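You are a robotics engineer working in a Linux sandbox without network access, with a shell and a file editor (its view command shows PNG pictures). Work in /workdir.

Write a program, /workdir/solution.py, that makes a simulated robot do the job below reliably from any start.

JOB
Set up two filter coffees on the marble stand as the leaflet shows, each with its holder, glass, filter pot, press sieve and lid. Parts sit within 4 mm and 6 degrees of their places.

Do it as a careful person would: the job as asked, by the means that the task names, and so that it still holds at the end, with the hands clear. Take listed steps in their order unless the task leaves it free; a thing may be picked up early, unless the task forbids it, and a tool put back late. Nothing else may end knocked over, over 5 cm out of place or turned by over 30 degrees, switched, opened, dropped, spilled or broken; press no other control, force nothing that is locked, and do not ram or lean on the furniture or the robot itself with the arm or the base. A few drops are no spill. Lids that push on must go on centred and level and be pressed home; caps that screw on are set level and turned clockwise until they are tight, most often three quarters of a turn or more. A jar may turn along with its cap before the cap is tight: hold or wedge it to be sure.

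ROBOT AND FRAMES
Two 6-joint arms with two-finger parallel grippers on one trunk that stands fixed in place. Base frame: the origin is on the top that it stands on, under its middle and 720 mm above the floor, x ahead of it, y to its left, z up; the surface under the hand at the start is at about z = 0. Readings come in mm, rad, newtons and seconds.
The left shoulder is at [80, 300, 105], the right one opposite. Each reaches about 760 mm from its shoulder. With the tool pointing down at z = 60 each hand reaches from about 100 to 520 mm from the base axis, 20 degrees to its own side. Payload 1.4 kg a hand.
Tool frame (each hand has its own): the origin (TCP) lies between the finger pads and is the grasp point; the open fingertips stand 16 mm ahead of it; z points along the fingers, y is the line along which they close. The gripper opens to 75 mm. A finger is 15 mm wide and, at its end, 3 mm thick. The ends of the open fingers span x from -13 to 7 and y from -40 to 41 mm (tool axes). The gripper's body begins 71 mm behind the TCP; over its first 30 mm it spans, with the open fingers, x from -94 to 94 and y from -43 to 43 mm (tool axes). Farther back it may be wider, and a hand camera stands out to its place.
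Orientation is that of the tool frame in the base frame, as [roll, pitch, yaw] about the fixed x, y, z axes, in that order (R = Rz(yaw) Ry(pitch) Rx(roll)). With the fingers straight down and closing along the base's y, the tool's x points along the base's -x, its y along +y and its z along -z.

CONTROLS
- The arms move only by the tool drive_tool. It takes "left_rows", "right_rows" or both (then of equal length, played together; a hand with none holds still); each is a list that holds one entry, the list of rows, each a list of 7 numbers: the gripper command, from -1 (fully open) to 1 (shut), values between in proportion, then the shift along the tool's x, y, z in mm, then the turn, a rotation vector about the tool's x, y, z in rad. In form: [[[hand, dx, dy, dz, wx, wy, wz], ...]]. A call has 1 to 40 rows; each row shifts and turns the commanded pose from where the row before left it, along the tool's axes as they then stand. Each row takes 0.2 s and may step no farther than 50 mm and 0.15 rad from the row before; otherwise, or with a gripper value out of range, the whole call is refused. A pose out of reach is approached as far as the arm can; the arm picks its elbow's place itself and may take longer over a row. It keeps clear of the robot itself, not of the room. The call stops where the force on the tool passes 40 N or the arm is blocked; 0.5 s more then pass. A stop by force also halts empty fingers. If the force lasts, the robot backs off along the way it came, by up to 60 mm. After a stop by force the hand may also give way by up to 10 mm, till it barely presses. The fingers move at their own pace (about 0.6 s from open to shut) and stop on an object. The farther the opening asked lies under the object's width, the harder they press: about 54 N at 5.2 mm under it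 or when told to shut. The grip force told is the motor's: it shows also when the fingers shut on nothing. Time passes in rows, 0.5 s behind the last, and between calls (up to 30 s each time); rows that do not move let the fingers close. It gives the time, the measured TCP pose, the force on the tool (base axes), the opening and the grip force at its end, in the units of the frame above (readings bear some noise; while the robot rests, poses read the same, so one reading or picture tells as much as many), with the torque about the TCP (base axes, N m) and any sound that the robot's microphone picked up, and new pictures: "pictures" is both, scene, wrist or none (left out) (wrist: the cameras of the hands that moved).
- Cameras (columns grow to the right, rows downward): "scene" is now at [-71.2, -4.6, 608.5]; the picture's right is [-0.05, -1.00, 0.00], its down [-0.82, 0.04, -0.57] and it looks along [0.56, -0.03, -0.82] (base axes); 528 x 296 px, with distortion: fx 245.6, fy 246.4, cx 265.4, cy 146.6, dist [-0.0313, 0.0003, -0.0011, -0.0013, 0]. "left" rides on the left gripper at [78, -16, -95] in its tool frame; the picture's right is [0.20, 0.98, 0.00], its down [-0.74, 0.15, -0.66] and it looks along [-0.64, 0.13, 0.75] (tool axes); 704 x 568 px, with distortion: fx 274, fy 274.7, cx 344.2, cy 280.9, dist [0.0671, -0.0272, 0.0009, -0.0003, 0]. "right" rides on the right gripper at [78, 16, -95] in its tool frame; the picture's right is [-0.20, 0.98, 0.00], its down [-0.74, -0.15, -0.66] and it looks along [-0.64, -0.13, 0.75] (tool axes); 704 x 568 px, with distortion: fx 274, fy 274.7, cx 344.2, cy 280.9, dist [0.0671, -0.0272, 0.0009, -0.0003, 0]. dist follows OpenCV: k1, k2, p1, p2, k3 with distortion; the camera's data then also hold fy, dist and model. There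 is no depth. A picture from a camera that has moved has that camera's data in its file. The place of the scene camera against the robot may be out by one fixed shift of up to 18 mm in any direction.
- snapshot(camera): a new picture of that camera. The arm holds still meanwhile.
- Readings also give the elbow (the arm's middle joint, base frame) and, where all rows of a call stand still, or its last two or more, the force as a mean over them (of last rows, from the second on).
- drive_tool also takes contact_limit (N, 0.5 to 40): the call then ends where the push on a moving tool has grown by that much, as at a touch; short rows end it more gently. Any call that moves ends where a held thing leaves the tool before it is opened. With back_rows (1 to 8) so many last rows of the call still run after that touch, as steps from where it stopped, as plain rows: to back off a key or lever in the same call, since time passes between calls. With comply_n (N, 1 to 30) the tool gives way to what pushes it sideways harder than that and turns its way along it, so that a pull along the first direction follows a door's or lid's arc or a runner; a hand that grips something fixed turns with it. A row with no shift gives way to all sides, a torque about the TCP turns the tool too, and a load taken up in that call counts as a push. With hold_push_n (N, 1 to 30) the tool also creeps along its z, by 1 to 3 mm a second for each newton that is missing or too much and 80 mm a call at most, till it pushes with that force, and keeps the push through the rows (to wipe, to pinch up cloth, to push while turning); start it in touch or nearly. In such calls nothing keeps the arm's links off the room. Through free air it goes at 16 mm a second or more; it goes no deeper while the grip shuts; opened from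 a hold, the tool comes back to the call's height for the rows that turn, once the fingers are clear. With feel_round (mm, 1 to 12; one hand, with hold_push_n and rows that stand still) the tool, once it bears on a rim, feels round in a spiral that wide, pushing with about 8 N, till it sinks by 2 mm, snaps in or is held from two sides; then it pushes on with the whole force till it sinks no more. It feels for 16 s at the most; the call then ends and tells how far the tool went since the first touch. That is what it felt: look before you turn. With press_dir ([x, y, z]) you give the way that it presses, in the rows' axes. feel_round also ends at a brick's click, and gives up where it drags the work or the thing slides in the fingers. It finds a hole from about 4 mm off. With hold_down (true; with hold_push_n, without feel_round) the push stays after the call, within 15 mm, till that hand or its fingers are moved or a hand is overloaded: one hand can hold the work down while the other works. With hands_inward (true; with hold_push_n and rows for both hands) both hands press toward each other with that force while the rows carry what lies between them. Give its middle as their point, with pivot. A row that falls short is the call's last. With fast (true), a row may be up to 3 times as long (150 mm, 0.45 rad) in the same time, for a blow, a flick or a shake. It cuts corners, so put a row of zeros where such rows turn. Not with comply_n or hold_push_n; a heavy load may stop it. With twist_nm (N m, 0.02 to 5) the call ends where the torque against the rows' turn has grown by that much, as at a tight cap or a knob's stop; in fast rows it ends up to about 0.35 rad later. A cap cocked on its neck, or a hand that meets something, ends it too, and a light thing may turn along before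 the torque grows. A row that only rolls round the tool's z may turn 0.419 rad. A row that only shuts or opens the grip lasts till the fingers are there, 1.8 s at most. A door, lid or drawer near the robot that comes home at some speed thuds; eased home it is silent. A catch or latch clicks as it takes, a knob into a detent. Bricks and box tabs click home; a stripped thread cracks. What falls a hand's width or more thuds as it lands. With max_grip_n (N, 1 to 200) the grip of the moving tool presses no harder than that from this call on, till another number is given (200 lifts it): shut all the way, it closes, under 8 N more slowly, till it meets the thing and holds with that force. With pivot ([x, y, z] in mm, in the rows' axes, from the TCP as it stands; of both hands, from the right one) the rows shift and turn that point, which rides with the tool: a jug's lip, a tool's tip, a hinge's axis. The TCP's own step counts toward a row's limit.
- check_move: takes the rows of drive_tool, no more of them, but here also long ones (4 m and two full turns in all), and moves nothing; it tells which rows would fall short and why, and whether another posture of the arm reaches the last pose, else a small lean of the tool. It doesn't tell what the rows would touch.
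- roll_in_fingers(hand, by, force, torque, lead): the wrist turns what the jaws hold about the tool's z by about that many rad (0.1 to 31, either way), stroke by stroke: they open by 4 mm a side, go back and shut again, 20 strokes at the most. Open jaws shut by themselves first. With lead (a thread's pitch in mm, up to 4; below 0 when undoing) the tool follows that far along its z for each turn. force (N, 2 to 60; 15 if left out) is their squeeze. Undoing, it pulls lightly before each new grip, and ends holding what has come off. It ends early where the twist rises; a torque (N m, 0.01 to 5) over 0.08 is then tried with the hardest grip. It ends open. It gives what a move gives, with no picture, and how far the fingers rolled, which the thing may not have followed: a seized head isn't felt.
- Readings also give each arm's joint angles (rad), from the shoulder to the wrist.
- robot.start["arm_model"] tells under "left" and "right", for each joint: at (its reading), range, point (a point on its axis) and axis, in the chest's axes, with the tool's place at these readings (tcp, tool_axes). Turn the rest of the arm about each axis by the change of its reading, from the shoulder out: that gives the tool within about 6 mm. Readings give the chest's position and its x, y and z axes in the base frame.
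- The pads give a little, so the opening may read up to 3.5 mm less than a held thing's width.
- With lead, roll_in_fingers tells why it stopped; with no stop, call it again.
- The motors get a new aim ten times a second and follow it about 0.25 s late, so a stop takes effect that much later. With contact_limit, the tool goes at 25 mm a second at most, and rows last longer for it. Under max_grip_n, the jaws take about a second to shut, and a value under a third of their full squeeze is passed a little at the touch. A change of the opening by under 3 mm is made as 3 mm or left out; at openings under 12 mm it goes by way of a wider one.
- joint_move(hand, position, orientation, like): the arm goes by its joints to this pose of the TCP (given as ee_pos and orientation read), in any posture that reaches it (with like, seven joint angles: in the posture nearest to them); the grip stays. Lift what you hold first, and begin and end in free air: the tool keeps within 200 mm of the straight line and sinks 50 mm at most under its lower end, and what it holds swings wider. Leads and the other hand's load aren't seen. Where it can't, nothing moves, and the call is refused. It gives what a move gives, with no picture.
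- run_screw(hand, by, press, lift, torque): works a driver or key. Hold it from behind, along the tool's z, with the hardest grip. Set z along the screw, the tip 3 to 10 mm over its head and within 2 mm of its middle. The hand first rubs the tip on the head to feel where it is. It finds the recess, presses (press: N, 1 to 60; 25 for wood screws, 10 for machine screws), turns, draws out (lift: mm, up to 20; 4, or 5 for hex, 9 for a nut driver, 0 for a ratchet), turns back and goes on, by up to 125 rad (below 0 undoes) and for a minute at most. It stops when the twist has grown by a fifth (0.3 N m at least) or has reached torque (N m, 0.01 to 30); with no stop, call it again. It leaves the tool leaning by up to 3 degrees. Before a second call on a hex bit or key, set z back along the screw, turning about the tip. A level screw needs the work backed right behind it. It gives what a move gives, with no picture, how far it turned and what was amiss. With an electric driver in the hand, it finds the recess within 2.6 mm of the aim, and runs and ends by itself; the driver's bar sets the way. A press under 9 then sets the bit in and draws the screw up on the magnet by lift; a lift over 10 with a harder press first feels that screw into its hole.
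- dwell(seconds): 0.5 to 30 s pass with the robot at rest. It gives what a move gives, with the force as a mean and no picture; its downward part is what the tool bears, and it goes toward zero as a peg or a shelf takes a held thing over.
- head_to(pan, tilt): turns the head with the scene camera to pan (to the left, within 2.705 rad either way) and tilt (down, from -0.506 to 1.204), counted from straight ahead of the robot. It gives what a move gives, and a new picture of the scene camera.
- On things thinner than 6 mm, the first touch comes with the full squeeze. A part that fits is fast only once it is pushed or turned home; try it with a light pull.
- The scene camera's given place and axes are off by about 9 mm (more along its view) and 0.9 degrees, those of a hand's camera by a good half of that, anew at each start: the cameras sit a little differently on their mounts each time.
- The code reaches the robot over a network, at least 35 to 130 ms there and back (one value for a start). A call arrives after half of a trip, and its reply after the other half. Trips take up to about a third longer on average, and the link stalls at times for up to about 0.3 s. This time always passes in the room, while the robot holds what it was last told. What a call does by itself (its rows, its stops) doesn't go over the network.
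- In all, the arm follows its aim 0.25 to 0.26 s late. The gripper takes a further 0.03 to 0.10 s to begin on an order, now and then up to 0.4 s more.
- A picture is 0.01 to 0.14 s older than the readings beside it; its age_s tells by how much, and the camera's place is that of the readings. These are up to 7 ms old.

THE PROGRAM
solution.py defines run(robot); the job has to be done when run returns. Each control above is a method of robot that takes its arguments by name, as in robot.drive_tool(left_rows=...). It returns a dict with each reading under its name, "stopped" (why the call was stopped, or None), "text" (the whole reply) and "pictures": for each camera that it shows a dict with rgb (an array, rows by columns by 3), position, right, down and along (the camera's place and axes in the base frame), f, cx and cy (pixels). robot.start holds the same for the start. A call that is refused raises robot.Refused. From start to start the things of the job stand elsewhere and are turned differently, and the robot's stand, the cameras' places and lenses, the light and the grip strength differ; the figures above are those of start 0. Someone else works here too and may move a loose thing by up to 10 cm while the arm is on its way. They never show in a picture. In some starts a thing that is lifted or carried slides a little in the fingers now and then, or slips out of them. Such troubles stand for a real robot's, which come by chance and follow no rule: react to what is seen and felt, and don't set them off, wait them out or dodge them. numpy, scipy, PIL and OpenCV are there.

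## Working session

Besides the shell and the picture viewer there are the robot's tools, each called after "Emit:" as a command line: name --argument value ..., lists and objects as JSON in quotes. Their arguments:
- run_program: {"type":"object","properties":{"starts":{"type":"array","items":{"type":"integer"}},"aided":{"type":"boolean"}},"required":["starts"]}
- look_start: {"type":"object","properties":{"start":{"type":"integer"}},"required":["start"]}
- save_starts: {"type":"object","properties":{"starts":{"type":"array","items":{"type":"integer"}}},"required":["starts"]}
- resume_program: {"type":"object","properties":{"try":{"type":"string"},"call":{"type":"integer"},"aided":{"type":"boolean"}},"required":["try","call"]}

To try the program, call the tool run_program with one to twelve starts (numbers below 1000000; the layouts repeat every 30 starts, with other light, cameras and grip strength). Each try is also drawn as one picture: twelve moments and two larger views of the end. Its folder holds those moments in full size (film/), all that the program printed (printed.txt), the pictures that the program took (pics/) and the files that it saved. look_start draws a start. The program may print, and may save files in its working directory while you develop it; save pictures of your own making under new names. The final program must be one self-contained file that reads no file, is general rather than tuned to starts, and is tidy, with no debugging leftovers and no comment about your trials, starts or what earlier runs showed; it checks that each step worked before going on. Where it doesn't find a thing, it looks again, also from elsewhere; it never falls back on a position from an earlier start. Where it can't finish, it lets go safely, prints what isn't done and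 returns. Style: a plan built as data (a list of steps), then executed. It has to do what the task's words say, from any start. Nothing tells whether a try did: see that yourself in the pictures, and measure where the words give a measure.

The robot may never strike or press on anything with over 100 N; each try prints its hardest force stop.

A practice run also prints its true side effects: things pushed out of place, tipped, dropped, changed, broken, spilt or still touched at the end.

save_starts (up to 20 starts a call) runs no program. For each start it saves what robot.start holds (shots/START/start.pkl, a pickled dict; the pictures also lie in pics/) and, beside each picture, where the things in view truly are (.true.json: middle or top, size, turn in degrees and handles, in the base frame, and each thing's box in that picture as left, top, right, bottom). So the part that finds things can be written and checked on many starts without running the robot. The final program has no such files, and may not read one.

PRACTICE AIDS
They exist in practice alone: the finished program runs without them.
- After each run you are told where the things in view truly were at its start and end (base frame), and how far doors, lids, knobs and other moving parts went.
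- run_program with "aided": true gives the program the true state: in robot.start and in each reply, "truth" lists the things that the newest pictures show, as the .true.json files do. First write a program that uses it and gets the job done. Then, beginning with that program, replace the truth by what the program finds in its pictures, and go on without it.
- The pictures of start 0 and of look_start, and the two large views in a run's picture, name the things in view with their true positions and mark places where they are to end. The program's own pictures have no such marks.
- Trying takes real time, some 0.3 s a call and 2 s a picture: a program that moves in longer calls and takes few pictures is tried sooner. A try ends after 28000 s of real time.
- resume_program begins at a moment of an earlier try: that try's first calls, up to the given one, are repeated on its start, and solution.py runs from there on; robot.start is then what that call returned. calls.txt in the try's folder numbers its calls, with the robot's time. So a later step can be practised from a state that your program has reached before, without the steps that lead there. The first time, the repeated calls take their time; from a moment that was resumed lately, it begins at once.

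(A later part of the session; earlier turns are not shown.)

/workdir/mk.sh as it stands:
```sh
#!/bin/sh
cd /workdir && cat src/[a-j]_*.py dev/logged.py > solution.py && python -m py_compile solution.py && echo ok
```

```bash
cd /workdir && sed -n 1,280p src/j_job.py
```

```text
# ---------------------------------------------------------------- the job

# Tool poses of the left hand: x, y, z (mm), heading, lean, roll (degrees). The right hand mirrors them.
SURVEY = [(120, 590, 170, 50, 20, 70), (230, 510, 160, 5, 15, 60), (320, 480, 140, -40, 40, 5),
          (420, 580, 150, -20, 30, 0), (380, 500, 170, -20, 50, 15), (360, 530, 160, 100, 20, -40),
          (410, 410, 180, 85, 45, -20), (380, 310, 190, 40, 15, -75), (370, 240, 150, 60, 40, -20),
          (220, 290, 210, -10, 45, 70), (120, 70, 160, -85, 55, -50), (240, 110, 150, -90, 50, 5),
          (350, 130, 160, -70, 5, 70)]
ACROSS = [(385, 50, 155, -25, 20, 15), (370, -110, 165, -70, 40, -25), (360, -230, 175, -45, 55, 10),
          (300, -100, 165, -20, 45, 30)]
SEARCH_SPOTS = list(itertools.product((210, 430), range(-500, 501, 250)))
LOOSE_THINGS = Thing(Slab("loose things", (520, 1500, 95)), frame(origin=(390, 0, 0)))
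LEAFLET_RANGE = Thing(Slab("leaflet's range", (200, 900, 300)), frame(origin=(600, 0, 0)))
MIDDLE_WALL = Thing(Slab("between the arms", (2000, 40, 900)), np.eye(4))
OVER_SEAT = Slab("over a seat", (110, 110, 95))
ARM_FOOT = Slab("arm's foot", (130, 130, 100))


@dataclass(frozen=True)
class Step:
    """One part of one coffee, put in its place."""
    shape: Round
    coffee: int

    def __str__(self):
        return f"the {HANDS[self.coffee]} coffee's {self.shape.name}"

    @property
    def below(self):
        """The steps whose parts carry this one, lowest first."""
        base = Step(SEATS[self.shape].base, self.coffee)
        return [] if base.shape is STAND else [*base.below, base]


PLAN = [Step(shape, coffee) for shape in (HOLDER, GLASS, POT, SIEVE, LID) for coffee in (0, 1)]
ATTEMPTS = 24
ALLOWED_SHIFT, ALLOWED_TURN = 4.0, 6 * DEG
STILL_GOOD = 0.92       # the share of these that passes where another try isn't worth it
SLIDES = ((2.5, 0), (6, 5), (9, 18))    # by how much (mm) a held part may have slid, and how far outward
PRESS = 9.0             # how far (mm) the command leads a part that is pressed down
TOUCH = 2.0             # the same for a part that is as deep as it should be


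class Job:
    """What is known of the table, and the skills that carry out the steps."""

    def __init__(self, robot):
        self.rig = Rig(robot)
        self.arms = self.rig.arms
        self.slabs = []                             # leaflet, stand, left and right board
        self.parts = {}                             # step -> where its part was last seen
        self.lost = set(PLAN)                       # steps whose part has to be looked for
        self.done = set()
        self.tries = dict.fromkeys(PLAN, 0)
        self.shunned = {step: [] for step in PLAN}  # grasps that led to trouble

    @property
    def stand(self):
        return self.slabs[1]

    def things(self, *but):
        """All that stands on the table, but the parts of these steps and those in a hand."""
        away = {*but, *self.lost, *(arm.step for arm in self.arms if arm.load)}
        return self.slabs + [part for step, part in self.parts.items() if step not in away]

    def place(self, step):
        """The pose that the leaflet gives a part on the stand."""
        x = STAND.sockets[step.coffee]
        height = sum(SEATS[each.shape].height for each in (*step.below, step))
        return self.stand.pose @ frame(spin(2, np.pi * (x < 0)), (x, 0, height))

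    def seat(self, step, share=0.5):
        """That pose, moved along with the part under it as far as a share of the play between them requires."""
        if not step.below:
            return self.place(step)
        aside = (self.parts[step.below[-1]].pose - self.place(step.below[-1]))[:3, 3] * (1, 1, 0)
        play = min(share * SEATS[step.shape].play, np.linalg.norm(aside))
        return shifted(self.place(step), aside - unit(aside) * play)

    def misfit(self, step):
        """How far a part is from its place, as a share of what is allowed."""
        part, place = self.parts[step], Thing(step.shape, self.place(step))
        turned = gap(part.pose, place.pose)[1] if step.shape.wire else part.tilt
        return max(np.linalg.norm(part.middle - place.middle) / ALLOWED_SHIFT, turned / ALLOWED_TURN)

    def is_seated(self, step):
        return np.linalg.norm((self.parts[step].pose - self.place(step))[:3, 3]) < 20

    def lose(self, step):
        """Notes that a part has to be looked for, and so have those that it carried."""
        gone = {step} | {each for each in self.done if step in each.below}
        self.lost |= gone
        self.done -= gone

    # ------------------------------------------------------------ getting about

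    def space(self, arm, extra=(), sweep=()):
        """The room for an arm, while the other one stays put or goes through some postures."""
        return Space(arm, [*self.things(), *extra], arm_balls(arm.other, [arm.other.q, *sweep]), arm.opening, arm.load)

    def travel(self, arm, goals, extra=(), look=False):
        """Takes an arm to the first of some postures that it finds a free way to."""
        space = self.space(arm, extra)
        for goal in goals:
            for level in ([False] if not arm.load else [True] if arm.load.shape is POT else [True, False]):
                legs = space.route(arm.q, goal, level)
                if legs:
                    arm.bias = np.zeros(6)
                    views = self.rig.drive({arm: legs}, 25 if arm.load else 35, look)
                    self.rig.check_free(arm)
                    return views
        raise Trouble(f"the {arm.hand} arm finds no free way")

    def park(self, arm, extra=()):
        goal = posture(arm, *PARKED)
        if joint_travel(arm.q, goal) > 25 and not arm.load:
            self.travel(arm, [goal], extra)

    def draw_off(self, arm, direction, least):
        """Moves a hand straight on in a direction, by at least so far if it can, until it is clear of things."""
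        distances = np.arange(5, 90, 5)
        q, spare = arm.solve(shifted(arm.pose, np.outer(distances, direction)))
        worth = np.minimum(self.space(arm).room(q), TRAVEL_ROOM) + np.minimum(distances, least)
        worth[np.minimum.accumulate(spare) < 0.01] = -np.inf
        if np.isfinite(worth.max()):
            self.rig.slide(arm, arm.chain(q[worth.argmax()])[0], 10)

    # ------------------------------------------------------------ looking

    def survey(self):
        """Calibrates arms and cameras on the room, and finds the stand and the parts."""
        for arm in self.arms:
            arm.adjust(ARM_USUAL)
        self.rig.drive({arm: [arm.q - np.outer((0, 0.15), np.eye(6)[1])] for arm in self.arms})
        views = []
        for pose in SURVEY:
            moves = {arm: Space(arm, [LOOSE_THINGS, LEAFLET_RANGE, MIDDLE_WALL]).route(arm.q, posture(arm, *pose))
                     for arm in self.arms}
            if any(moves.values()):
                views += self.rig.drive({arm: legs for arm, legs in moves.items() if legs}, look=True)
        unknown = [LOOSE_THINGS, LEAFLET_RANGE]
        for arm in self.arms:
            self.park(arm.other, unknown)
            for pose in ACROSS:
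                with suppress(Trouble):
                    views += self.travel(arm, [posture(arm, *pose)], unknown, look=True)
        self.park(self.arms[-1], unknown)
        pairs = calibrate(views, self.arms)
        self.slabs = find_slabs(views)
        align(views, np.geomspace(5, 0.9, 14), self.slabs[1:], [LYING_FLAT] * 3, pairs, self.arms)
        say('slabs', *[f'{s.score:.2f}' for s in self.slabs[1:]], 'matches', sum(len(p[2]) for p in pairs))  #dev
        self.face_stand()
        self.seek(views, AREA)
        case('survey', None, views, self)  #dev

    def face_stand(self):
        """Gives each coffee the socket on its own side."""
        ends = carry(self.stand.pose, np.outer(STAND.sockets, (1, 0, 0)))
        reach = [[np.linalg.norm((end - arm.base)[:2]) for end in ends] for arm in self.arms]
        if max(reach[0][0], reach[1][1]) > max(reach[0][1], reach[1][0]):
            self.stand.pose = self.stand.pose @ frame(spin(2, np.pi))

    def seek(self, views, area, any_way=False, margin=0):
        """Finds lost parts in an area and gives them to the steps, the left ones to the left coffee."""
        taken = [thing for thing in self.things() if thing.shape is not BOARD]
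        taken += [Thing(ARM_FOOT, frame(origin=arm.base * (1, 1, 0))) for arm in self.arms] + [Thing(POLE, np.eye(4))]
        found = find_parts(views, [step.shape for step in self.lost], area, self.slabs[1:], taken, any_way, margin)
        for part in sorted(found, key=lambda part: -abs(part.middle[1] - self.stand.middle[1])):
            side = int(part.middle[1] < self.stand.middle[1])
            step = min((step for step in self.lost if step.shape is part.shape), key=lambda step: step.coffee != side)
            self.parts[step] = part
            self.lost.remove(step)
            say(f'found {step} {part.score:.2f} {part.middle} tilt {part.tilt/DEG:.0f}')  #dev

    def look_around(self, point, danger=(), count=6):
        """Views of the surroundings of a point from several sides, taken by the empty hands."""
        views, danger = [], [LOOSE_THINGS, *danger, *(self.parts[step] for step in self.lost & set(self.parts))]
        for arm in sorted(self.arms, key=lambda arm: np.linalg.norm(point - arm.base)):
            with suppress(Trouble):
                self.park(arm.other, danger)
            options = [] if arm.load else viewpoints(self.space(arm, danger), point, (260, 320, 400))
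            for _ in range(count - 2):
                if len(options) and len(views) < count:
                    with suppress(Trouble):
                        views += self.travel(arm, options[:4], danger, look=True)
                    eyes = (arm.chain(options)[0] @ arm.mount)[:, :3, 3]
                    options = options[np.linalg.norm(eyes - (arm.pose @ arm.mount)[:3, 3], axis=1) > 130]
        return views

    def locate(self, step):
        """Looks for a part in its seat if it was last seen there, then round that place, then all over the table."""
        last, seat = [self.parts[step].middle[:2]] if step in self.parts else [], self.place(step)
        if last and np.linalg.norm(last[0] - seat[:2, 3]) < 60 and self.done >= set(step.below):
            views = self.look_around(seat[:3, 3] + step.shape.height * UP, [Thing(OVER_SEAT, seat)], 4)
            part = track(Thing(step.shape, seat), views, ASKEW, self.things())
            say(f'   in seat? {part.score:.2f} {strain(part.pose,seat)*SC}')  #dev
            if part.score > step.shape.plain + 0.05:
                self.parts[step] = part
                self.lost.remove(step)
                return self.inspect(step, views)
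        hint = last[0] if last else self.slabs[2 + step.coffee].middle[:2]
        spots, views = [tuple(hint), *sorted(SEARCH_SPOTS, key=lambda spot: np.linalg.norm(spot - hint))], {}
        for margin, (x, y) in itertools.product((0.08, 0), spots):
            if (x, y) not in views:
                views[x, y] = self.look_around(np.array([x, y, 30]))
            self.seek(views[x, y], ((x - 160, x + 160), (y - 160, y + 160)), True, margin)
            case('locate', step, views[x, y], self)  #dev
            if step not in self.lost:
                return None
        raise Trouble(f"{step} is not to be found")

    def locate_stand(self):
        """Finds the stand anew, with what is on it."""
        before = self.stand.pose
        views = self.look_around(self.stand.middle)
        yaws = np.arctan2(before[1, 0], before[0, 0]) + np.arange(-90, 90, 2) * DEG
        pose, = find_outlines(views, STAND, yaws, 1, self.slabs[:1])
        stand = refine(Thing(STAND, pose), views, (5, 3, 2, 1), LYING_FLAT, self.things()[2:])
        say(f'   stand {stand.score:.2f} {strain(stand.pose,before)*SC}')  #dev
        if stand.score > STAND.plain:
            self.stand.pose = stand.pose
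            self.ride_along(before, ())

    def ride_along(self, before, but):
        """Moves the parts on the stand, but some, as the stand has moved."""
        for step in self.done:
            if step not in but:
                self.parts[step].pose = self.stand.pose @ inverse(before) @ self.parts[step].pose

    def sight(self, step, views):
        """Fits a resting part anew in some views; one that they don't show counts as lost."""
        part, give = settled(self.parts[step], (0, BOARD.height, self.place(step)[2, 3]))
        part = track(part, views, give, self.things(step))
        say(f'   sight {step.shape.name} {part.score:.2f} moved {part.middle-self.parts[step].middle} tilt {part.tilt/DEG:.1f}')  #dev
        if not part.is_seen(self.parts[step]):
            case('unseen', step, views, self)  #dev
            self.lose(step)
            raise Trouble(f"{step} is not where it was")
        self.parts[step] = part
        case('sight', step, views, self)  #dev
        return part

    def measure_on_stand(self, step, part, give, views):
        """A part measured against the stand and the parts that are to carry it, if these are still there."""
        before, bases = self.stand.pose, [self.stand] + [self.parts[each] for each in step.below]
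        poses = [b.pose for b in (part, *bases)]  #dev
        part = measure(part, give, bases, views, self.things(step))
        say('   fit', *[f'| {b.shape.name} {b.score:.2f} {np.round(strain(b.pose,p)[:3],1)}' for b,p in zip((part,*bases),poses)])  #dev
        self.ride_along(before, (*step.below, step))
        if self.stand.score < STAND.plain:
            self.locate_stand()
            raise Trouble("the stand is not where it was")
        if not bases[-1].is_seen(bases[-1]):
            self.lose(step.below[-1])
            raise Trouble(f"{step.below[-1]} is not where it was")
        return part

    def inspect(self, step, views, limit=None):
        """Counts a step as done if the views show its part in its place, and undoes those under it that aren't."""
        self.done.discard(step)
        part = self.measure_on_stand(step, self.parts[step], LEANING * 1.5, views)
        if not part.is_seen(self.parts[step]):
            case('unseen', step, views, self)  #dev
            self.lose(step)
            raise Trouble(f"{step} is not to be seen in its seat")
        self.parts[step] = part
        say(f'   placed {self.misfit(step):.2f} {strain(part.pose,self.place(step))*SC} below {[round(float(self.misfit(s)),2) for s in step.below]}')  #dev
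        case('placed', step, views, self)  #dev
        if step.shape in (SIEVE, LID) and self.misfit(step.below[-1]) > STILL_GOOD + 0.08 * (step.shape is LID):
            self.done.discard(step.below[-1])
        if self.misfit(step) > (limit or min(SEATS[step.shape].near_enough + 0.04 * self.tries[step], STILL_GOOD)):
            raise Trouble(f"{step} is not exactly in its place")
        self.parts[step] = settled(part, [self.place(step)[2, 3]], 1.5)[0]
        self.done.add(step)

    # ------------------------------------------------------------ taking

    def take(self, step, arm, hold, grasp):
```

```bash
cd /workdir && sed -n 280,530p src/j_job.py; cat dev/logged.py
```

```text
    def take(self, step, arm, hold, grasp):
        """Comes to a part, looking twice on the way, grips it and lifts it clear."""
        def aim(views):
            before, part = self.parts[step], self.sight(step, views)
            if (gap(part.pose, before.pose)[1] > 0.5
                    or not ease(arm, hold, (part.pose @ grasp)[None], part, self.things(step), 25, 2)[0]):
                raise Trouble(f"{step} can't be taken this way")
            return part.pose @ grasp

        self.park(arm.other)
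        self.rig.grip(arm, hold.opening)
        tool = aim(self.travel(arm, [arm.solve(backed(self.parts[step].pose @ grasp, BACK_OFF))[0]], look=True))
        tool = aim(self.rig.slide(arm, backed(tool, 0.5 * BACK_OFF), look=True))
        self.rig.steer(arm, backed(tool, 0.4 * BACK_OFF))
        self.rig.slide(arm, backed(tool, 4), 10)
        self.rig.settle(arm, tool, 1.3, 3)
        self.rig.grip(arm, 0)
        say(f'   gripped {arm.opening} {self.rig.reply[arm.hand+"_gripper_force"]} miss {strain(tool,arm.pose)[:3]}')  #dev
        if abs(arm.opening - hold.width) > 4:
            self.lose(step)
            raise Trouble(f"the fingers missed {step}")
        arm.load, arm.step, arm.hold = gripped(step.shape, hold, inverse(arm.pose) @ self.parts[step].pose), step, hold
        self.done.discard(step)
        self.draw_off(arm, UP, 20 + SEATS[step.shape].insertion * self.is_seated(step))

    # ------------------------------------------------------------ putting

    def holds(self, arm, goal, rise):
        """Tool poses that put the held part at a goal, best first, and the ease of the best."""
        load = arm.load
        upright = goal[2, 2] > 0.99 and not load.shape.wire
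        spins = frame(spin(2, [0] if load.shape.wire else np.arange(0, 360, 5 if upright else 2) * DEG))
        tools = goal @ spins @ inverse(load.pose)
        worth = ease(arm, arm.hold, tools, Thing(load.shape, goal), self.things(), rise, 2)
        return tools[np.argsort(-worth)[:np.count_nonzero(worth)]], worth.max()

    def bring(self, arm, goal, insertion):
        """Carries the held part over a goal, and brings the other hand's camera to watch from the side."""
        tools, _ = self.holds(arm, goal, insertion + HOVER)
        self.park(arm.other)
        q, spare = arm.solve(shifted(tools[::3][:4, None], np.outer(insertion + HOVER + np.array([16, 8, 0]), UP)))
        self.travel(arm, q[spare > (0.04, 0.04, -1)])
        tool, point = tool_for(arm, goal), goal[:3, 3] + (insertion + 10) * UP
        sweep = arm.solve(np.array([shifted(tool, -PRESS * UP), backed(tool, 0.7 * BACK_OFF)]))[0]
        options = viewpoints(self.space(arm.other, sweep=sweep), point, (170, 200, 240, 300, 380),
                             (arm.pose @ arm.mount)[:3, 3] - point)
        with suppress(Trouble):
            self.travel(arm.other, options[:6])

    def gauge(self, arm, on_stand):
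        """Measures in both hands' pictures how the part lies in the fingers.

        Returns how far (mm) it lies from where it was thought to, or None if it can't be made out."""
        views, fits = self.rig.look(*self.arms), []
        for slide, outward in SLIDES:
            guess = Thing(arm.load.shape, backed(arm.pose, -outward) @ arm.load.pose)
            give = leeway_in_hand(arm, slide)
            fits.append(self.measure_on_stand(arm.step, guess, give, views) if on_stand
                        else measure(guess, give, [], views, self.things()))
            say(f'   gauge {fits[-1].score:.2f} slid {strain(inverse(arm.pose)@fits[-1].pose,arm.load.pose)*SC}')  #dev
            if fits[-1].score > guess.shape.plain + 0.12:
                break
        held = fits[np.argmax([fit.score - 0.03 * k for k, fit in enumerate(fits)])]
        thought = Thing(held.shape, arm.pose @ arm.load.pose)
        self.parts[arm.step] = held  #dev
        if not held.is_seen(thought):
            case('gauge', arm.step, views, self)  #dev
            return None
        distance, angle = gap(held.pose, thought.pose)
        arm.load = Thing(held.shape, inverse(arm.pose) @ held.pose)
        case('gauge', arm.step, views, self)  #dev
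        return distance + angle * held.shape.radius

    def approach(self, arm, goal, height, within):
        """Steers the held part to a height over a goal; returns the tool pose for the goal."""
        tool = tool_for(arm, goal)
        if (gap(arm.pose, tool)[1] > 0.3
                or not ease(arm, arm.hold, tool[None], Thing(arm.load.shape, goal), self.things(), height, 3)[0]):
            raise Trouble(f"{arm.step} can't be put down as it is held")
        if gap(arm.pose, shifted(tool, height * UP))[0] > 8:
            self.rig.steer(arm, shifted(tool, (height + 7) * UP))
        self.rig.settle(arm, shifted(tool, height * UP), within)
        return tool

    def lower(self, arm, tool, insertion, lightly=False):
        """Lowers the held part until it presses on something; tells how far above its goal it stays.

        Pressing makes the arm give way sideways, so a light touch will do where the part is home."""
        height, miss = insertion + 2.5, np.zeros(6)
        while miss[2] > -(TOUCH if lightly and height - miss[2] < 1 else PRESS) and height > -2 * PRESS:
            height -= 5 if 7 < height < insertion - 3 or (height < 0 and not lightly) else 2.5
            miss = self.rig.steer(arm, shifted(tool, height * UP), 0.5 * np.array([1, 1, 0, 0, 0, 0]) * (miss[2] > -4))
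            say(f'      down {height} {miss*SC} F {self.rig.reply[arm.hand+"_ft_force"]}')  #dev
        height -= miss[2]
        if miss[2] < -4:
            self.rig.steer(arm, shifted(tool, (height - 1) * UP), np.zeros(6))
        say(f'   lowered to {height:.1f}')  #dev
        return height

    def release(self, arm):
        """Opens the fingers, at first only so far that the part can't roll off, and draws them back."""
        self.parts[arm.step], arm.load = Thing(arm.load.shape, arm.pose @ arm.load.pose), None
        if self.parts[arm.step].tilt > 0.5:
            self.rig.grip(arm, arm.hold.width + 6)
            self.rig.relax(arm)
        self.rig.grip(arm, arm.hold.opening)
        self.draw_off(arm, -arm.pose[:3, 2], 45)

    def put_aside(self, arm, goal):
        """Sets the held part down at a stopover."""
        step = arm.step
        self.bring(arm, goal, 0)
        self.gauge(arm, False)
        self.lower(arm, self.approach(arm, goal, 4, 2), 0)
        self.release(arm)
        self.parts[step] = Thing(step.shape, shifted(self.parts[step].pose, (goal - self.parts[step].pose)[2, 3] * UP))
        self.sight(step, self.rig.look(*self.arms))

    def put_home(self, arm):
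        """Puts the held part into its seat, and checks that it sits in its place."""
        step, insertion = arm.step, SEATS[arm.step.shape].insertion
        self.bring(arm, self.seat(step), insertion)
        if self.gauge(arm, True) is None and self.tries[step] < ATTEMPTS / 3:
            raise Trouble(f"{step} is not to be made out in the fingers")
        self.approach(arm, self.seat(step), insertion + 7, 1.5)
        for _ in range(3):
            surprise = self.gauge(arm, True)
            tool = self.approach(arm, self.seat(step), insertion + 3, 0.7)
            if surprise is None or surprise < 3:
                break
        height = self.lower(arm, tool, insertion, lightly=True)
        if height > 4:
            raise Trouble(f"{step} did not go down into its seat")
        self.rig.settle(arm, shifted(tool_for(arm, self.seat(step, 1)), (height + 0.5) * UP), 0.8, 3)
        self.release(arm)
        self.inspect(step, self.rig.look(*self.arms))

    def set_down(self, arm):
        """Gets rid of the held part at the stopover that is easiest as it is held."""
        held = Thing(arm.load.shape, arm.pose @ arm.load.pose)
        poses = stopover_poses(held, self.things(), self.arms, np.random.default_rng(self.tries[arm.step]), 25)
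        worth = [self.holds(arm, pose, HOVER)[1] * (2 + pose[2, 2]) for pose in poses]
        if not any(worth):
            raise Trouble(f"there is nowhere to set {arm.step} down")
        self.put_aside(arm, poses[np.argmax(worth)])

    # ------------------------------------------------------------ carrying out the plan

    def work_on(self, step):
        """One move towards the end of a step."""
        for arm in self.arms:
            if arm.load:
                fits = arm.step == step and self.holds(arm, self.seat(step), SEATS[step.shape].insertion + HOVER)[1]
                return self.put_home(arm) if fits and self.tries[step] % 4 else self.set_down(arm)
        if self.lost:
            return self.locate(min(self.lost, key=PLAN.index))
        in_the_way = [each for each in PLAN[PLAN.index(step) + 1:] if each.coffee == step.coffee and self.is_seated(each)]
        return self.move(in_the_way[-1], None) if in_the_way else self.move(step, self.seat(step))

    def move(self, step, goal):
        """Takes a part to its seat or a stopover on the way there; without a goal, to a stopover."""
        part, setting = self.parts[step], (self.things(step), self.arms, self.shunned[step])
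        way = (plan_move(part, USUAL_HOLD[step.shape], goal, *setting)
               or plan_move(part, SLIM_HOLD[step.shape], None, *setting))
        if way is None:
            self.lose(step)
            raise Trouble(f"no hand can move {step}")
        arm, hold, grasp, target = way
        self.shunned[step].append((arm, part.pose @ grasp))
        self.take(step, arm, hold, grasp)
        self.shunned[step].pop()
        return self.put_home(arm) if target is goal else self.put_aside(arm, target)

    def review(self):
        """A last look at both coffees; what has been disturbed since it was placed is no longer done."""
        views = self.look_around(self.stand.middle + 100 * UP, count=4)
        for step in PLAN[:2] + PLAN[-2:]:
            self.inspect(step, views, 1)

    def recover(self):
        """After trouble: notes a part that has left the fingers, and takes the hands out of tight spots."""
        for arm in self.arms:
            if arm.has_lost_load:
                self.parts[arm.step] = Thing(arm.load.shape, arm.pose @ arm.load.pose)
                self.lose(arm.step)
                arm.load = None
        for arm in self.arms:
            with suppress(Trouble):
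                if arm.load:
                    self.draw_off(arm, UP, 5)
                elif arm.wanted_opening == 0 or self.space(arm, [LOOSE_THINGS]).room(arm.q) < 0:
                    self.rig.grip(arm, max(arm.wanted_opening, min(arm.opening + 20, OPEN)))
                    self.draw_off(arm, -arm.pose[:3, 2], 40)

    def attempt(self, action, *arguments):
        """Tells whether an action went without trouble; if not, recovers from that."""
        try:
            action(*arguments)
        except Trouble as trouble:
            print(f"{str(trouble).capitalize()}.")
            say('!!', trouble)  #dev
            dump(self)  #dev
            self.recover()
            return False
        return True

    def carry_out(self, plan):
        """Works on the first step that isn't done, until all are or one has used up its attempts."""
        for _ in range(3):
            while step := next((step for step in plan if step not in self.done), None):
                if self.tries[step] == ATTEMPTS:
                    return
                self.tries[step] += 1
                say(f'{step} try {self.tries[step]}')  #dev
                self.attempt(self.work_on, step)
            if self.attempt(self.review) and len(self.done) == len(plan):
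                return

    def let_go(self, arm):
        """Lowers the held part where it is, until something carries it, and releases it."""
        held = Thing(arm.load.shape, arm.pose @ arm.load.pose)
        self.lower(arm, shifted(arm.pose, -held.pose[2, 3] * UP), held.pose[2, 3])
        self.release(arm)

    def stand_back(self):
        """Puts down what is still held and takes both hands away."""
        for arm in self.arms:
            for action in (self.set_down, self.set_down, self.let_go):
                if arm.load:
                    self.attempt(action, arm)
        for arm in self.arms:
            self.attempt(self.park, arm)


def run(robot):
    job = Job(robot)
    try:
        job.survey()
        job.carry_out(PLAN)
    except (Trouble, robot.Refused) as trouble:
        print(f"Giving up: {trouble}")
    job.stand_back()
    left = [str(step) for step in PLAN if step not in job.done]
    print(f"Not in place: {', '.join(left)}." if left else "Both filter coffees are set up.")


import pickle,time,traceback
np.set_printoptions(precision=2,suppress=True,linewidth=200)
class Logged:
    def __init__(s,robot):
        s._r=robot;s.start=robot.start;s.Refused=robot.Refused;s._f=open('log.pkl','wb');s.n=0;s.pics=0;s.wait=0;s.keep(robot.start,None)
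    def keep(s,r,call):
        d=dict(r);d['call']=call
        d['pictures']={c:{**{k:v for k,v in p.items() if k!='rgb'},'png':cv2.imencode('.png',np.ascontiguousarray(p['rgb']),[cv2.IMWRITE_PNG_COMPRESSION,1])[1]} for c,p in (r.get('pictures') or {}).items()}
        s.pics+=len(d['pictures']);pickle.dump(d,s._f);s._f.flush()
    def __getattr__(s,name):
        def f(**kw):
            t=time.time();r=getattr(s._r,name)(**kw);s.wait+=time.time()-t;s.n+=1;s.keep(r,(name,kw));return r
        return f
_run=run
def run(robot):
    global ROBOT
    R=ROBOT=Logged(robot);t=time.time();c=time.process_time()
    try: _run(R)
    except Exception: print(traceback.format_exc())
    print(f'calls {R.n} pics {R.pics} wall {time.time()-t:.0f} robot {R.wait:.0f} cpu {time.process_time()-c:.0f} mem {__import__("resource").getrusage(0).ru_maxrss>>10}')
SC=np.array([1,1,1,1/DEG,1/DEG,1/DEG])
_notes=open('notes.txt','w')
def say(*a,level=1): print(f'[{ROBOT.n}]',*a,file=_notes,flush=True)
_cases=open('cases.pkl','wb')
_init=View.__init__
def _v(self,*a): _init(self,*a);self.call=ROBOT.n
View.__init__=_v
def case(kind,step,views,job):
    pickle.dump(dict(kind=kind,step=step and PLAN.index(step),call=ROBOT.n,views=[(v.call,v.arm.hand,v.play) for v in views],errors=[a.errors for a in job.arms],mounts=[a.given_mount for a in job.arms],
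        slabs=[(s.pose,s.score) for s in job.slabs],parts={PLAN.index(s):(p.pose,p.score) for s,p in job.parts.items() if s not in job.lost},
        done=[PLAN.index(s) for s in job.done],tools=[a.pose for a in job.arms],loads=[a.load and a.load.pose for a in job.arms]),_cases);_cases.flush()
def dump(job): case('trouble',next((a.step for a in job.arms if a.load),None),[],job)
```

```bash
cd /workdir && ./mk.sh && cat src/f_room.py src/g_rig.py
```

```text
ok


# ---------------------------------------------------------------- keeping clear of things

FINGER_BALLS = np.array([(x, r, z, r) for xs, z, r in (
    ((-3.5, 4.5), 14, 2), ((-8, -1, 4.5), 7, 2.7), ((-14, -5, 3.5), -2, 3.5), ((-22, -9, 2), -14, 5),
    ((-14, 3.5), -8, 3.5), ((-27, 1), -23, 6.5), ((-36, -17, -1), -33, 8.5), ((-50,), -45, 10),
    ((-72, -28, -4), -57, 11.5)) for x in xs] + [(x, y, -57, 5) for x in (-89, 3) for y in (5, 19)])
BODY_BALLS = np.array([(x, y, -88, 22) for x in (-78, -45, -12) for y in (-28, 0, 28)]
                      + [(-44, 0, z, 36) for z in (-120, -150, -180, -210)]
                      + [(92, -19, -111, 25), (62, -14, -117, 13), (38, -11, -121, 13), (14, -8, -124, 13)])
POLE = Slab("pole", (90, 90, 700))
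TRAVEL_ROOM = 15.0
ARM_ROOM = 30.0         # what the robot itself keeps free between its arms
PARKED = (170, 480, 215, 55, 35, 0)


def posture(arm, x, y, z, heading, lean, roll):
    """Joint angles for a pose (mm, degrees) of the left hand, or for its mirror image."""
    return arm.solve(frame(tool_axes(arm.side * heading * DEG, lean * DEG, arm.side * roll * DEG),
                           (x, arm.side * y, z)))[0]


def placed_balls(pose, balls):
    radii = np.broadcast_to(balls[:, 3:], pose.shape[:-2] + (len(balls), 1))
    return np.concatenate([carry(pose, balls[:, :3]), radii], -1)


def hand_balls(arm, opening, load=None):
    """Balls (x, y, z, radius) in the tool frame that fill the gripper and what it holds, also if that slides."""
    finger = FINGER_BALLS + (0, opening / 2, 0, 0)
    held = [placed_balls(shifted(load.pose, slide * UP), load.shape.balls) for slide in (0, 15) if load]
    return np.vstack([finger, finger * (1, -1, 1, 1), BODY_BALLS * (1, arm.side, 1, 1), *held])


def link_balls(points, first, last, radius):
    """Balls along the links from one joint to another."""
    share = np.linspace(0, 1, 7)[:, None]
    centres = np.concatenate([points[..., i, None, :] * (1 - share) + points[..., i + 1, None, :] * share
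                              for i in range(first, last)], -2)
    return np.concatenate([centres, np.full(centres.shape[:-1] + (1,), radius)], -1)


def arm_balls(arm, postures):
    """Balls that fill an arm and what it holds in each of some postures."""
    tool, points, _ = arm.chain(postures)
    return np.concatenate([placed_balls(tool, hand_balls(arm, arm.opening, arm.load)),
                           link_balls(points, 0, 4, 46), link_balls(points - 45 * UP, 0, 1, 55)], -2).reshape(-1, 4)


def ball_gap(a, b):
    """The least distance between two sets of balls."""
    square = (dot(a[..., :3], a[..., :3])[..., :, None] + dot(b[..., :3], b[..., :3])[..., None, :]
              - 2 * a[..., :3] @ np.swapaxes(b[..., :3], -1, -2))
    return (np.sqrt(np.maximum(square, 0)) - a[..., :, None, 3] - b[..., None, :, 3]).min((-1, -2))


def thing_gap(things, balls):
    """The least distance of balls (..., n, 4) from things."""
    least = np.full(balls.shape[:-2], 99.0)
    for thing in things:
        x, y, z = np.moveaxis(carry(inverse(thing.pose), balls[..., :3]), -1, 0)
        for cx, cy, cz, half_x, half_y, half_z, rounding, bore in thing.shape.blocks:
            wide, deep, high = np.abs(x - cx) - half_x, np.abs(y - cy) - half_y, np.abs(z - cz) - half_z
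            aside = np.sqrt(np.maximum(wide, 0) ** 2 + np.maximum(deep, 0) ** 2) - rounding
            if bore:
                aside = np.maximum(aside, bore - rounding - aside)
            inside = np.minimum(np.maximum(np.minimum(np.maximum(wide, deep), 0) + aside, high), 0)
            distance = np.sqrt(np.maximum(aside, 0) ** 2 + np.maximum(high, 0) ** 2) + inside
            least = np.minimum(least, (distance - balls[..., 3]).min(-1))
    return least


class Space:
    """The room that one arm has among things, the table, the robot and perhaps balls for the other arm."""

    def __init__(self, arm, things, other=None, opening=None, load=None):
        self.arm, self.other = arm, other
        self.things = [*things, Thing(POLE, np.eye(4))]
        self.hand = hand_balls(arm, arm.opening if opening is None else opening, load)

    def room(self, q):
        """The least clearance (mm) at joint angles of shape (..., 6)."""
        return in_blocks(self.clearance, 40, q.reshape(-1, 6)).reshape(q.shape[:-1])

    def clearance(self, q):
        tool, points, axes = self.arm.chain(q)
        hand = placed_balls(tool, self.hand)
        links = link_balls(points, 2, 4, 50)
        whole = np.concatenate([hand, links], -2)
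        points[:, 0, 2] = 20
        least = np.minimum((whole[..., 2] - whole[..., 3]).min(-1), thing_gap(self.things, whole))
        least = np.minimum(least, ball_gap(hand, link_balls(points, 0, 2, 42)))
        least = np.minimum(least, dot(carry(tool, self.arm.hub)[:, 0] - self.arm.base, np.cross(axes[:, 1], UP)) - 25)
        if self.other is not None:
            least = np.minimum(least, ball_gap(whole, self.other) - ARM_ROOM)
        return least

    def leg(self, a, b, level):
        """Joint angles from a to b, if they are in reach; a level leg is straight for the tool."""
        if not level:
            return np.linspace(a, b, 2 + int(joint_travel(a, b) / 12))
        q, spare = self.arm.solve(straight(self.arm.chain(a)[0], self.arm.chain(b)[0], 12, 0.08))
        return np.vstack([a, q]) if spare.min() > 0 and np.abs(np.diff(q, axis=0)).max(initial=0) < 0.5 else None

    def waypoints(self, a, b, level):
        """Roomy postures that a way from a to b might lead through: over both ends, and scattered."""
        rng, count = np.random.default_rng(0), 1200
        share, scatter = rng.uniform(0, 1, (count, 1)), rng.uniform(0.1, 1, (count, 1))
        start, end = self.arm.chain(a)[0], self.arm.chain(b)[0]
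        over, spare = self.arm.solve(shifted(np.array([start, end])[:, None], np.outer((30, 60, 100, 150), UP)))
        if level:
            places = start[:3, 3] + share * (end - start)[:3, 3] + scatter * rng.normal((0, 0, 90), (130, 130, 60), (count, 3))
            axes = np.where(share[..., None] < 0.5, start[:3, :3], end[:3, :3])
            q, inside = self.arm.solve(frame(spin(2, rng.normal(0, 0.8, count)) @ axes, places))
        else:
            q = a + share * (b - a) + scatter * rng.normal((0, -0.3, -0.1, 0, 0, 0), (0.5, 0.5, 0.5, 0.5, 0.4, 0.5), (count, 6))
            inside = np.minimum(np.minimum(q - self.arm.limits[:, 0], self.arm.limits[:, 1] - q).min(1), q[:, 2] - 0.55)
        q = q[inside > 0.05][:500]
        q = q[self.room(q) > TRAVEL_ROOM + 8]
        q = q[np.argsort(joint_travel(a, q) + joint_travel(q, b))]
        return np.vstack([over[spare > 0.03], q[:25], q[25::1 + len(q) // 50]])

    def route(self, start, goal, level=False):
        """Legs of joint angles that lead from start to goal with room to spare, or None."""
        ends = [(q, min(TRAVEL_ROOM, self.room(q) - 1)) for q in (start, goal)]

        @lru_cache(None)
        def free_leg(a, b):
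            leg = self.leg(nodes[a], nodes[b], level)
            if leg is None:
                return None
            needed = np.minimum(*(least + 0.1 * joint_travel(leg, q) for q, least in ends)).clip(max=TRAVEL_ROOM)
            return leg if all(np.all(self.room(leg[k::3]) >= needed[k::3]) for k in (1, 2, 0)) else None

        nodes = np.array([start, goal])
        if free_leg(0, 1) is not None:
            return [free_leg(0, 1)]
        nodes = np.vstack([nodes, self.waypoints(start, goal, level)])
        cost = joint_travel(nodes[:, None], nodes) + 80
        for _ in range(500):
            before, path = dijkstra(cost, indices=0, return_predecessors=True)[1], [1]
            while path[0] > 0:
                path.insert(0, before[path[0]])
            if path[0] < 0:
                break
            links = list(zip(path, path[1:]))
            blocked = next((link for link in links[-1:] + links if free_leg(*link) is None), None)
            if not blocked:
                return [free_leg(*link) for link in links]
            cost[blocked] = cost[blocked[::-1]] = np.inf
        return None


def joint_travel(a, b):
    """Roughly how far (mm) the hand moves between two postures."""
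    return np.linalg.norm((a - b) * (420, 420, 380, 220, 170, 110), axis=-1)


# ---------------------------------------------------------------- moving the robot

GRIP_FORCE = 20
BIAS_LIMIT = np.array([15, 15, 15, 0.07, 0.07, 0.07])


class Trouble(Exception):
    """A step that did not work out."""


class Rig:
    """Moves the arms along joint paths and keeps track of where they are."""

    def __init__(self, robot):
        self.robot = robot
        self.arms = [Arm(hand, robot.start) for hand in HANDS]
        self.arms[0].other, self.arms[1].other = self.arms[::-1]
        self.reply = robot.start

    def rows(self, arm, legs, pace):
        """Rows that ease the commanded pose along each leg of joint angles."""
        rows = []
        for leg in legs:
            along = np.r_[0, np.cumsum(joint_travel(leg[1:], leg[:-1]) + 1e-6)]
            time = np.linspace(0, 1, 2 + int(1.25 * along[-1] / pace))[1:]
            marks = along[-1] * (time + time * time * (3 - 2 * time)) / 2
            q = np.column_stack([np.interp(marks, along, column) for column in leg.T])
            for command in arm.command(q):
                for pose in straight(arm.aim, command, 45, 0.14):
                    step, arm.aim = inverse(arm.aim) @ pose, pose
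                    rows.append([*step[:3, 3], *turn_vector(step[:3, :3])])
        return rows

    def drive(self, moves, pace=35, look=False):
        """Plays {arm: legs} together. Returns the views of these arms' cameras, if asked to look."""
        rows = {arm: self.rows(arm, legs, pace) for arm, legs in moves.items()}
        length = max(map(len, rows.values())) + 1
        for arm, own in rows.items():
            own += [[0] * 6] * (length - len(own))
            rows[arm] = [[1 - 2 * arm.wanted_opening / OPEN, *map(float, row)] for row in own]
        for first in range(0, length, 40):
            self.reply = self.robot.drive_tool(
                **{arm.hand + "_rows": [own[first:first + 40]] for arm, own in rows.items()},
                pictures="wrist" if look and first + 40 >= length else "none", max_grip_n=GRIP_FORCE)
            for arm in self.arms:
                arm.note(self.reply)
            if self.reply["stopped"] or any("out of reach" in key for key in self.reply):
                for arm in moves:
                    arm.aim, arm.bias = arm.read_pose(self.reply), np.zeros(6)
                raise Trouble(f"a move was cut short: {self.reply['stopped'] or 'out of reach'}")
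            if any(arm.has_lost_load for arm in self.arms):
                raise Trouble("a part has slipped out of the fingers")
        return [View(self.reply["pictures"][arm.hand], arm) for arm in moves if look]

    def look(self, *arms):
        return self.drive({arm: [] for arm in arms}, look=True)

    def relax(self, arm):
        """Takes the command back to where the tool is."""
        self.drive({arm: [np.array([arm.q] * 2)]})

    def check_free(self, arm):
        """The joints are soft: a tool that lags far behind its command has met something."""
        lag = strain(arm.aim, arm.read_pose(self.reply))
        if lag[2] < (-10 if self.reply[arm.hand + "_ft_force"][2] > 4 else -18) or np.linalg.norm(lag[:2]) > 16:
            arm.bias = np.zeros(6)
            self.relax(arm)
            raise Trouble(f"the {arm.hand} hand has met something")

    def slide(self, arm, pose, pace=15, look=False):
        """Moves the tool straight to a pose."""
        q, spare = arm.solve(np.concatenate([arm.pose[None], straight(arm.pose, pose, 10)]))
        if spare[1:].min() < -0.02:
            raise Trouble("a straight move leads out of reach")
        views = self.drive({arm: [q]}, pace, look)
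        self.check_free(arm)
        return views

    def steer(self, arm, pose, share=(0.8, 0.8, 0.8, 0.5, 0.5, 0.5)):
        """Moves the tool to a nearby pose, and takes a share of what it misses into the next commands."""
        self.drive({arm: [np.array([arm.solve(pose)[0]] * 2)]})
        miss = strain(pose, arm.pose)
        arm.bias = np.clip(arm.bias + miss * share, -BIAS_LIMIT, BIAS_LIMIT)
        return miss

    def settle(self, arm, pose, within, tries=5):
        """Steers the tool until it stands within a distance (mm) of a pose, twice as much in height."""
        for _ in range(tries):
            miss = self.steer(arm, pose)
            say(f'      steer {miss*SC}')  #dev
            self.check_free(arm)
            if np.linalg.norm(miss[:3] / (1, 1, 2)) < within:
                break

    def grip(self, arm, opening):
        if opening != arm.wanted_opening:
            arm.wanted_opening = opening
            self.drive({arm: []})
```

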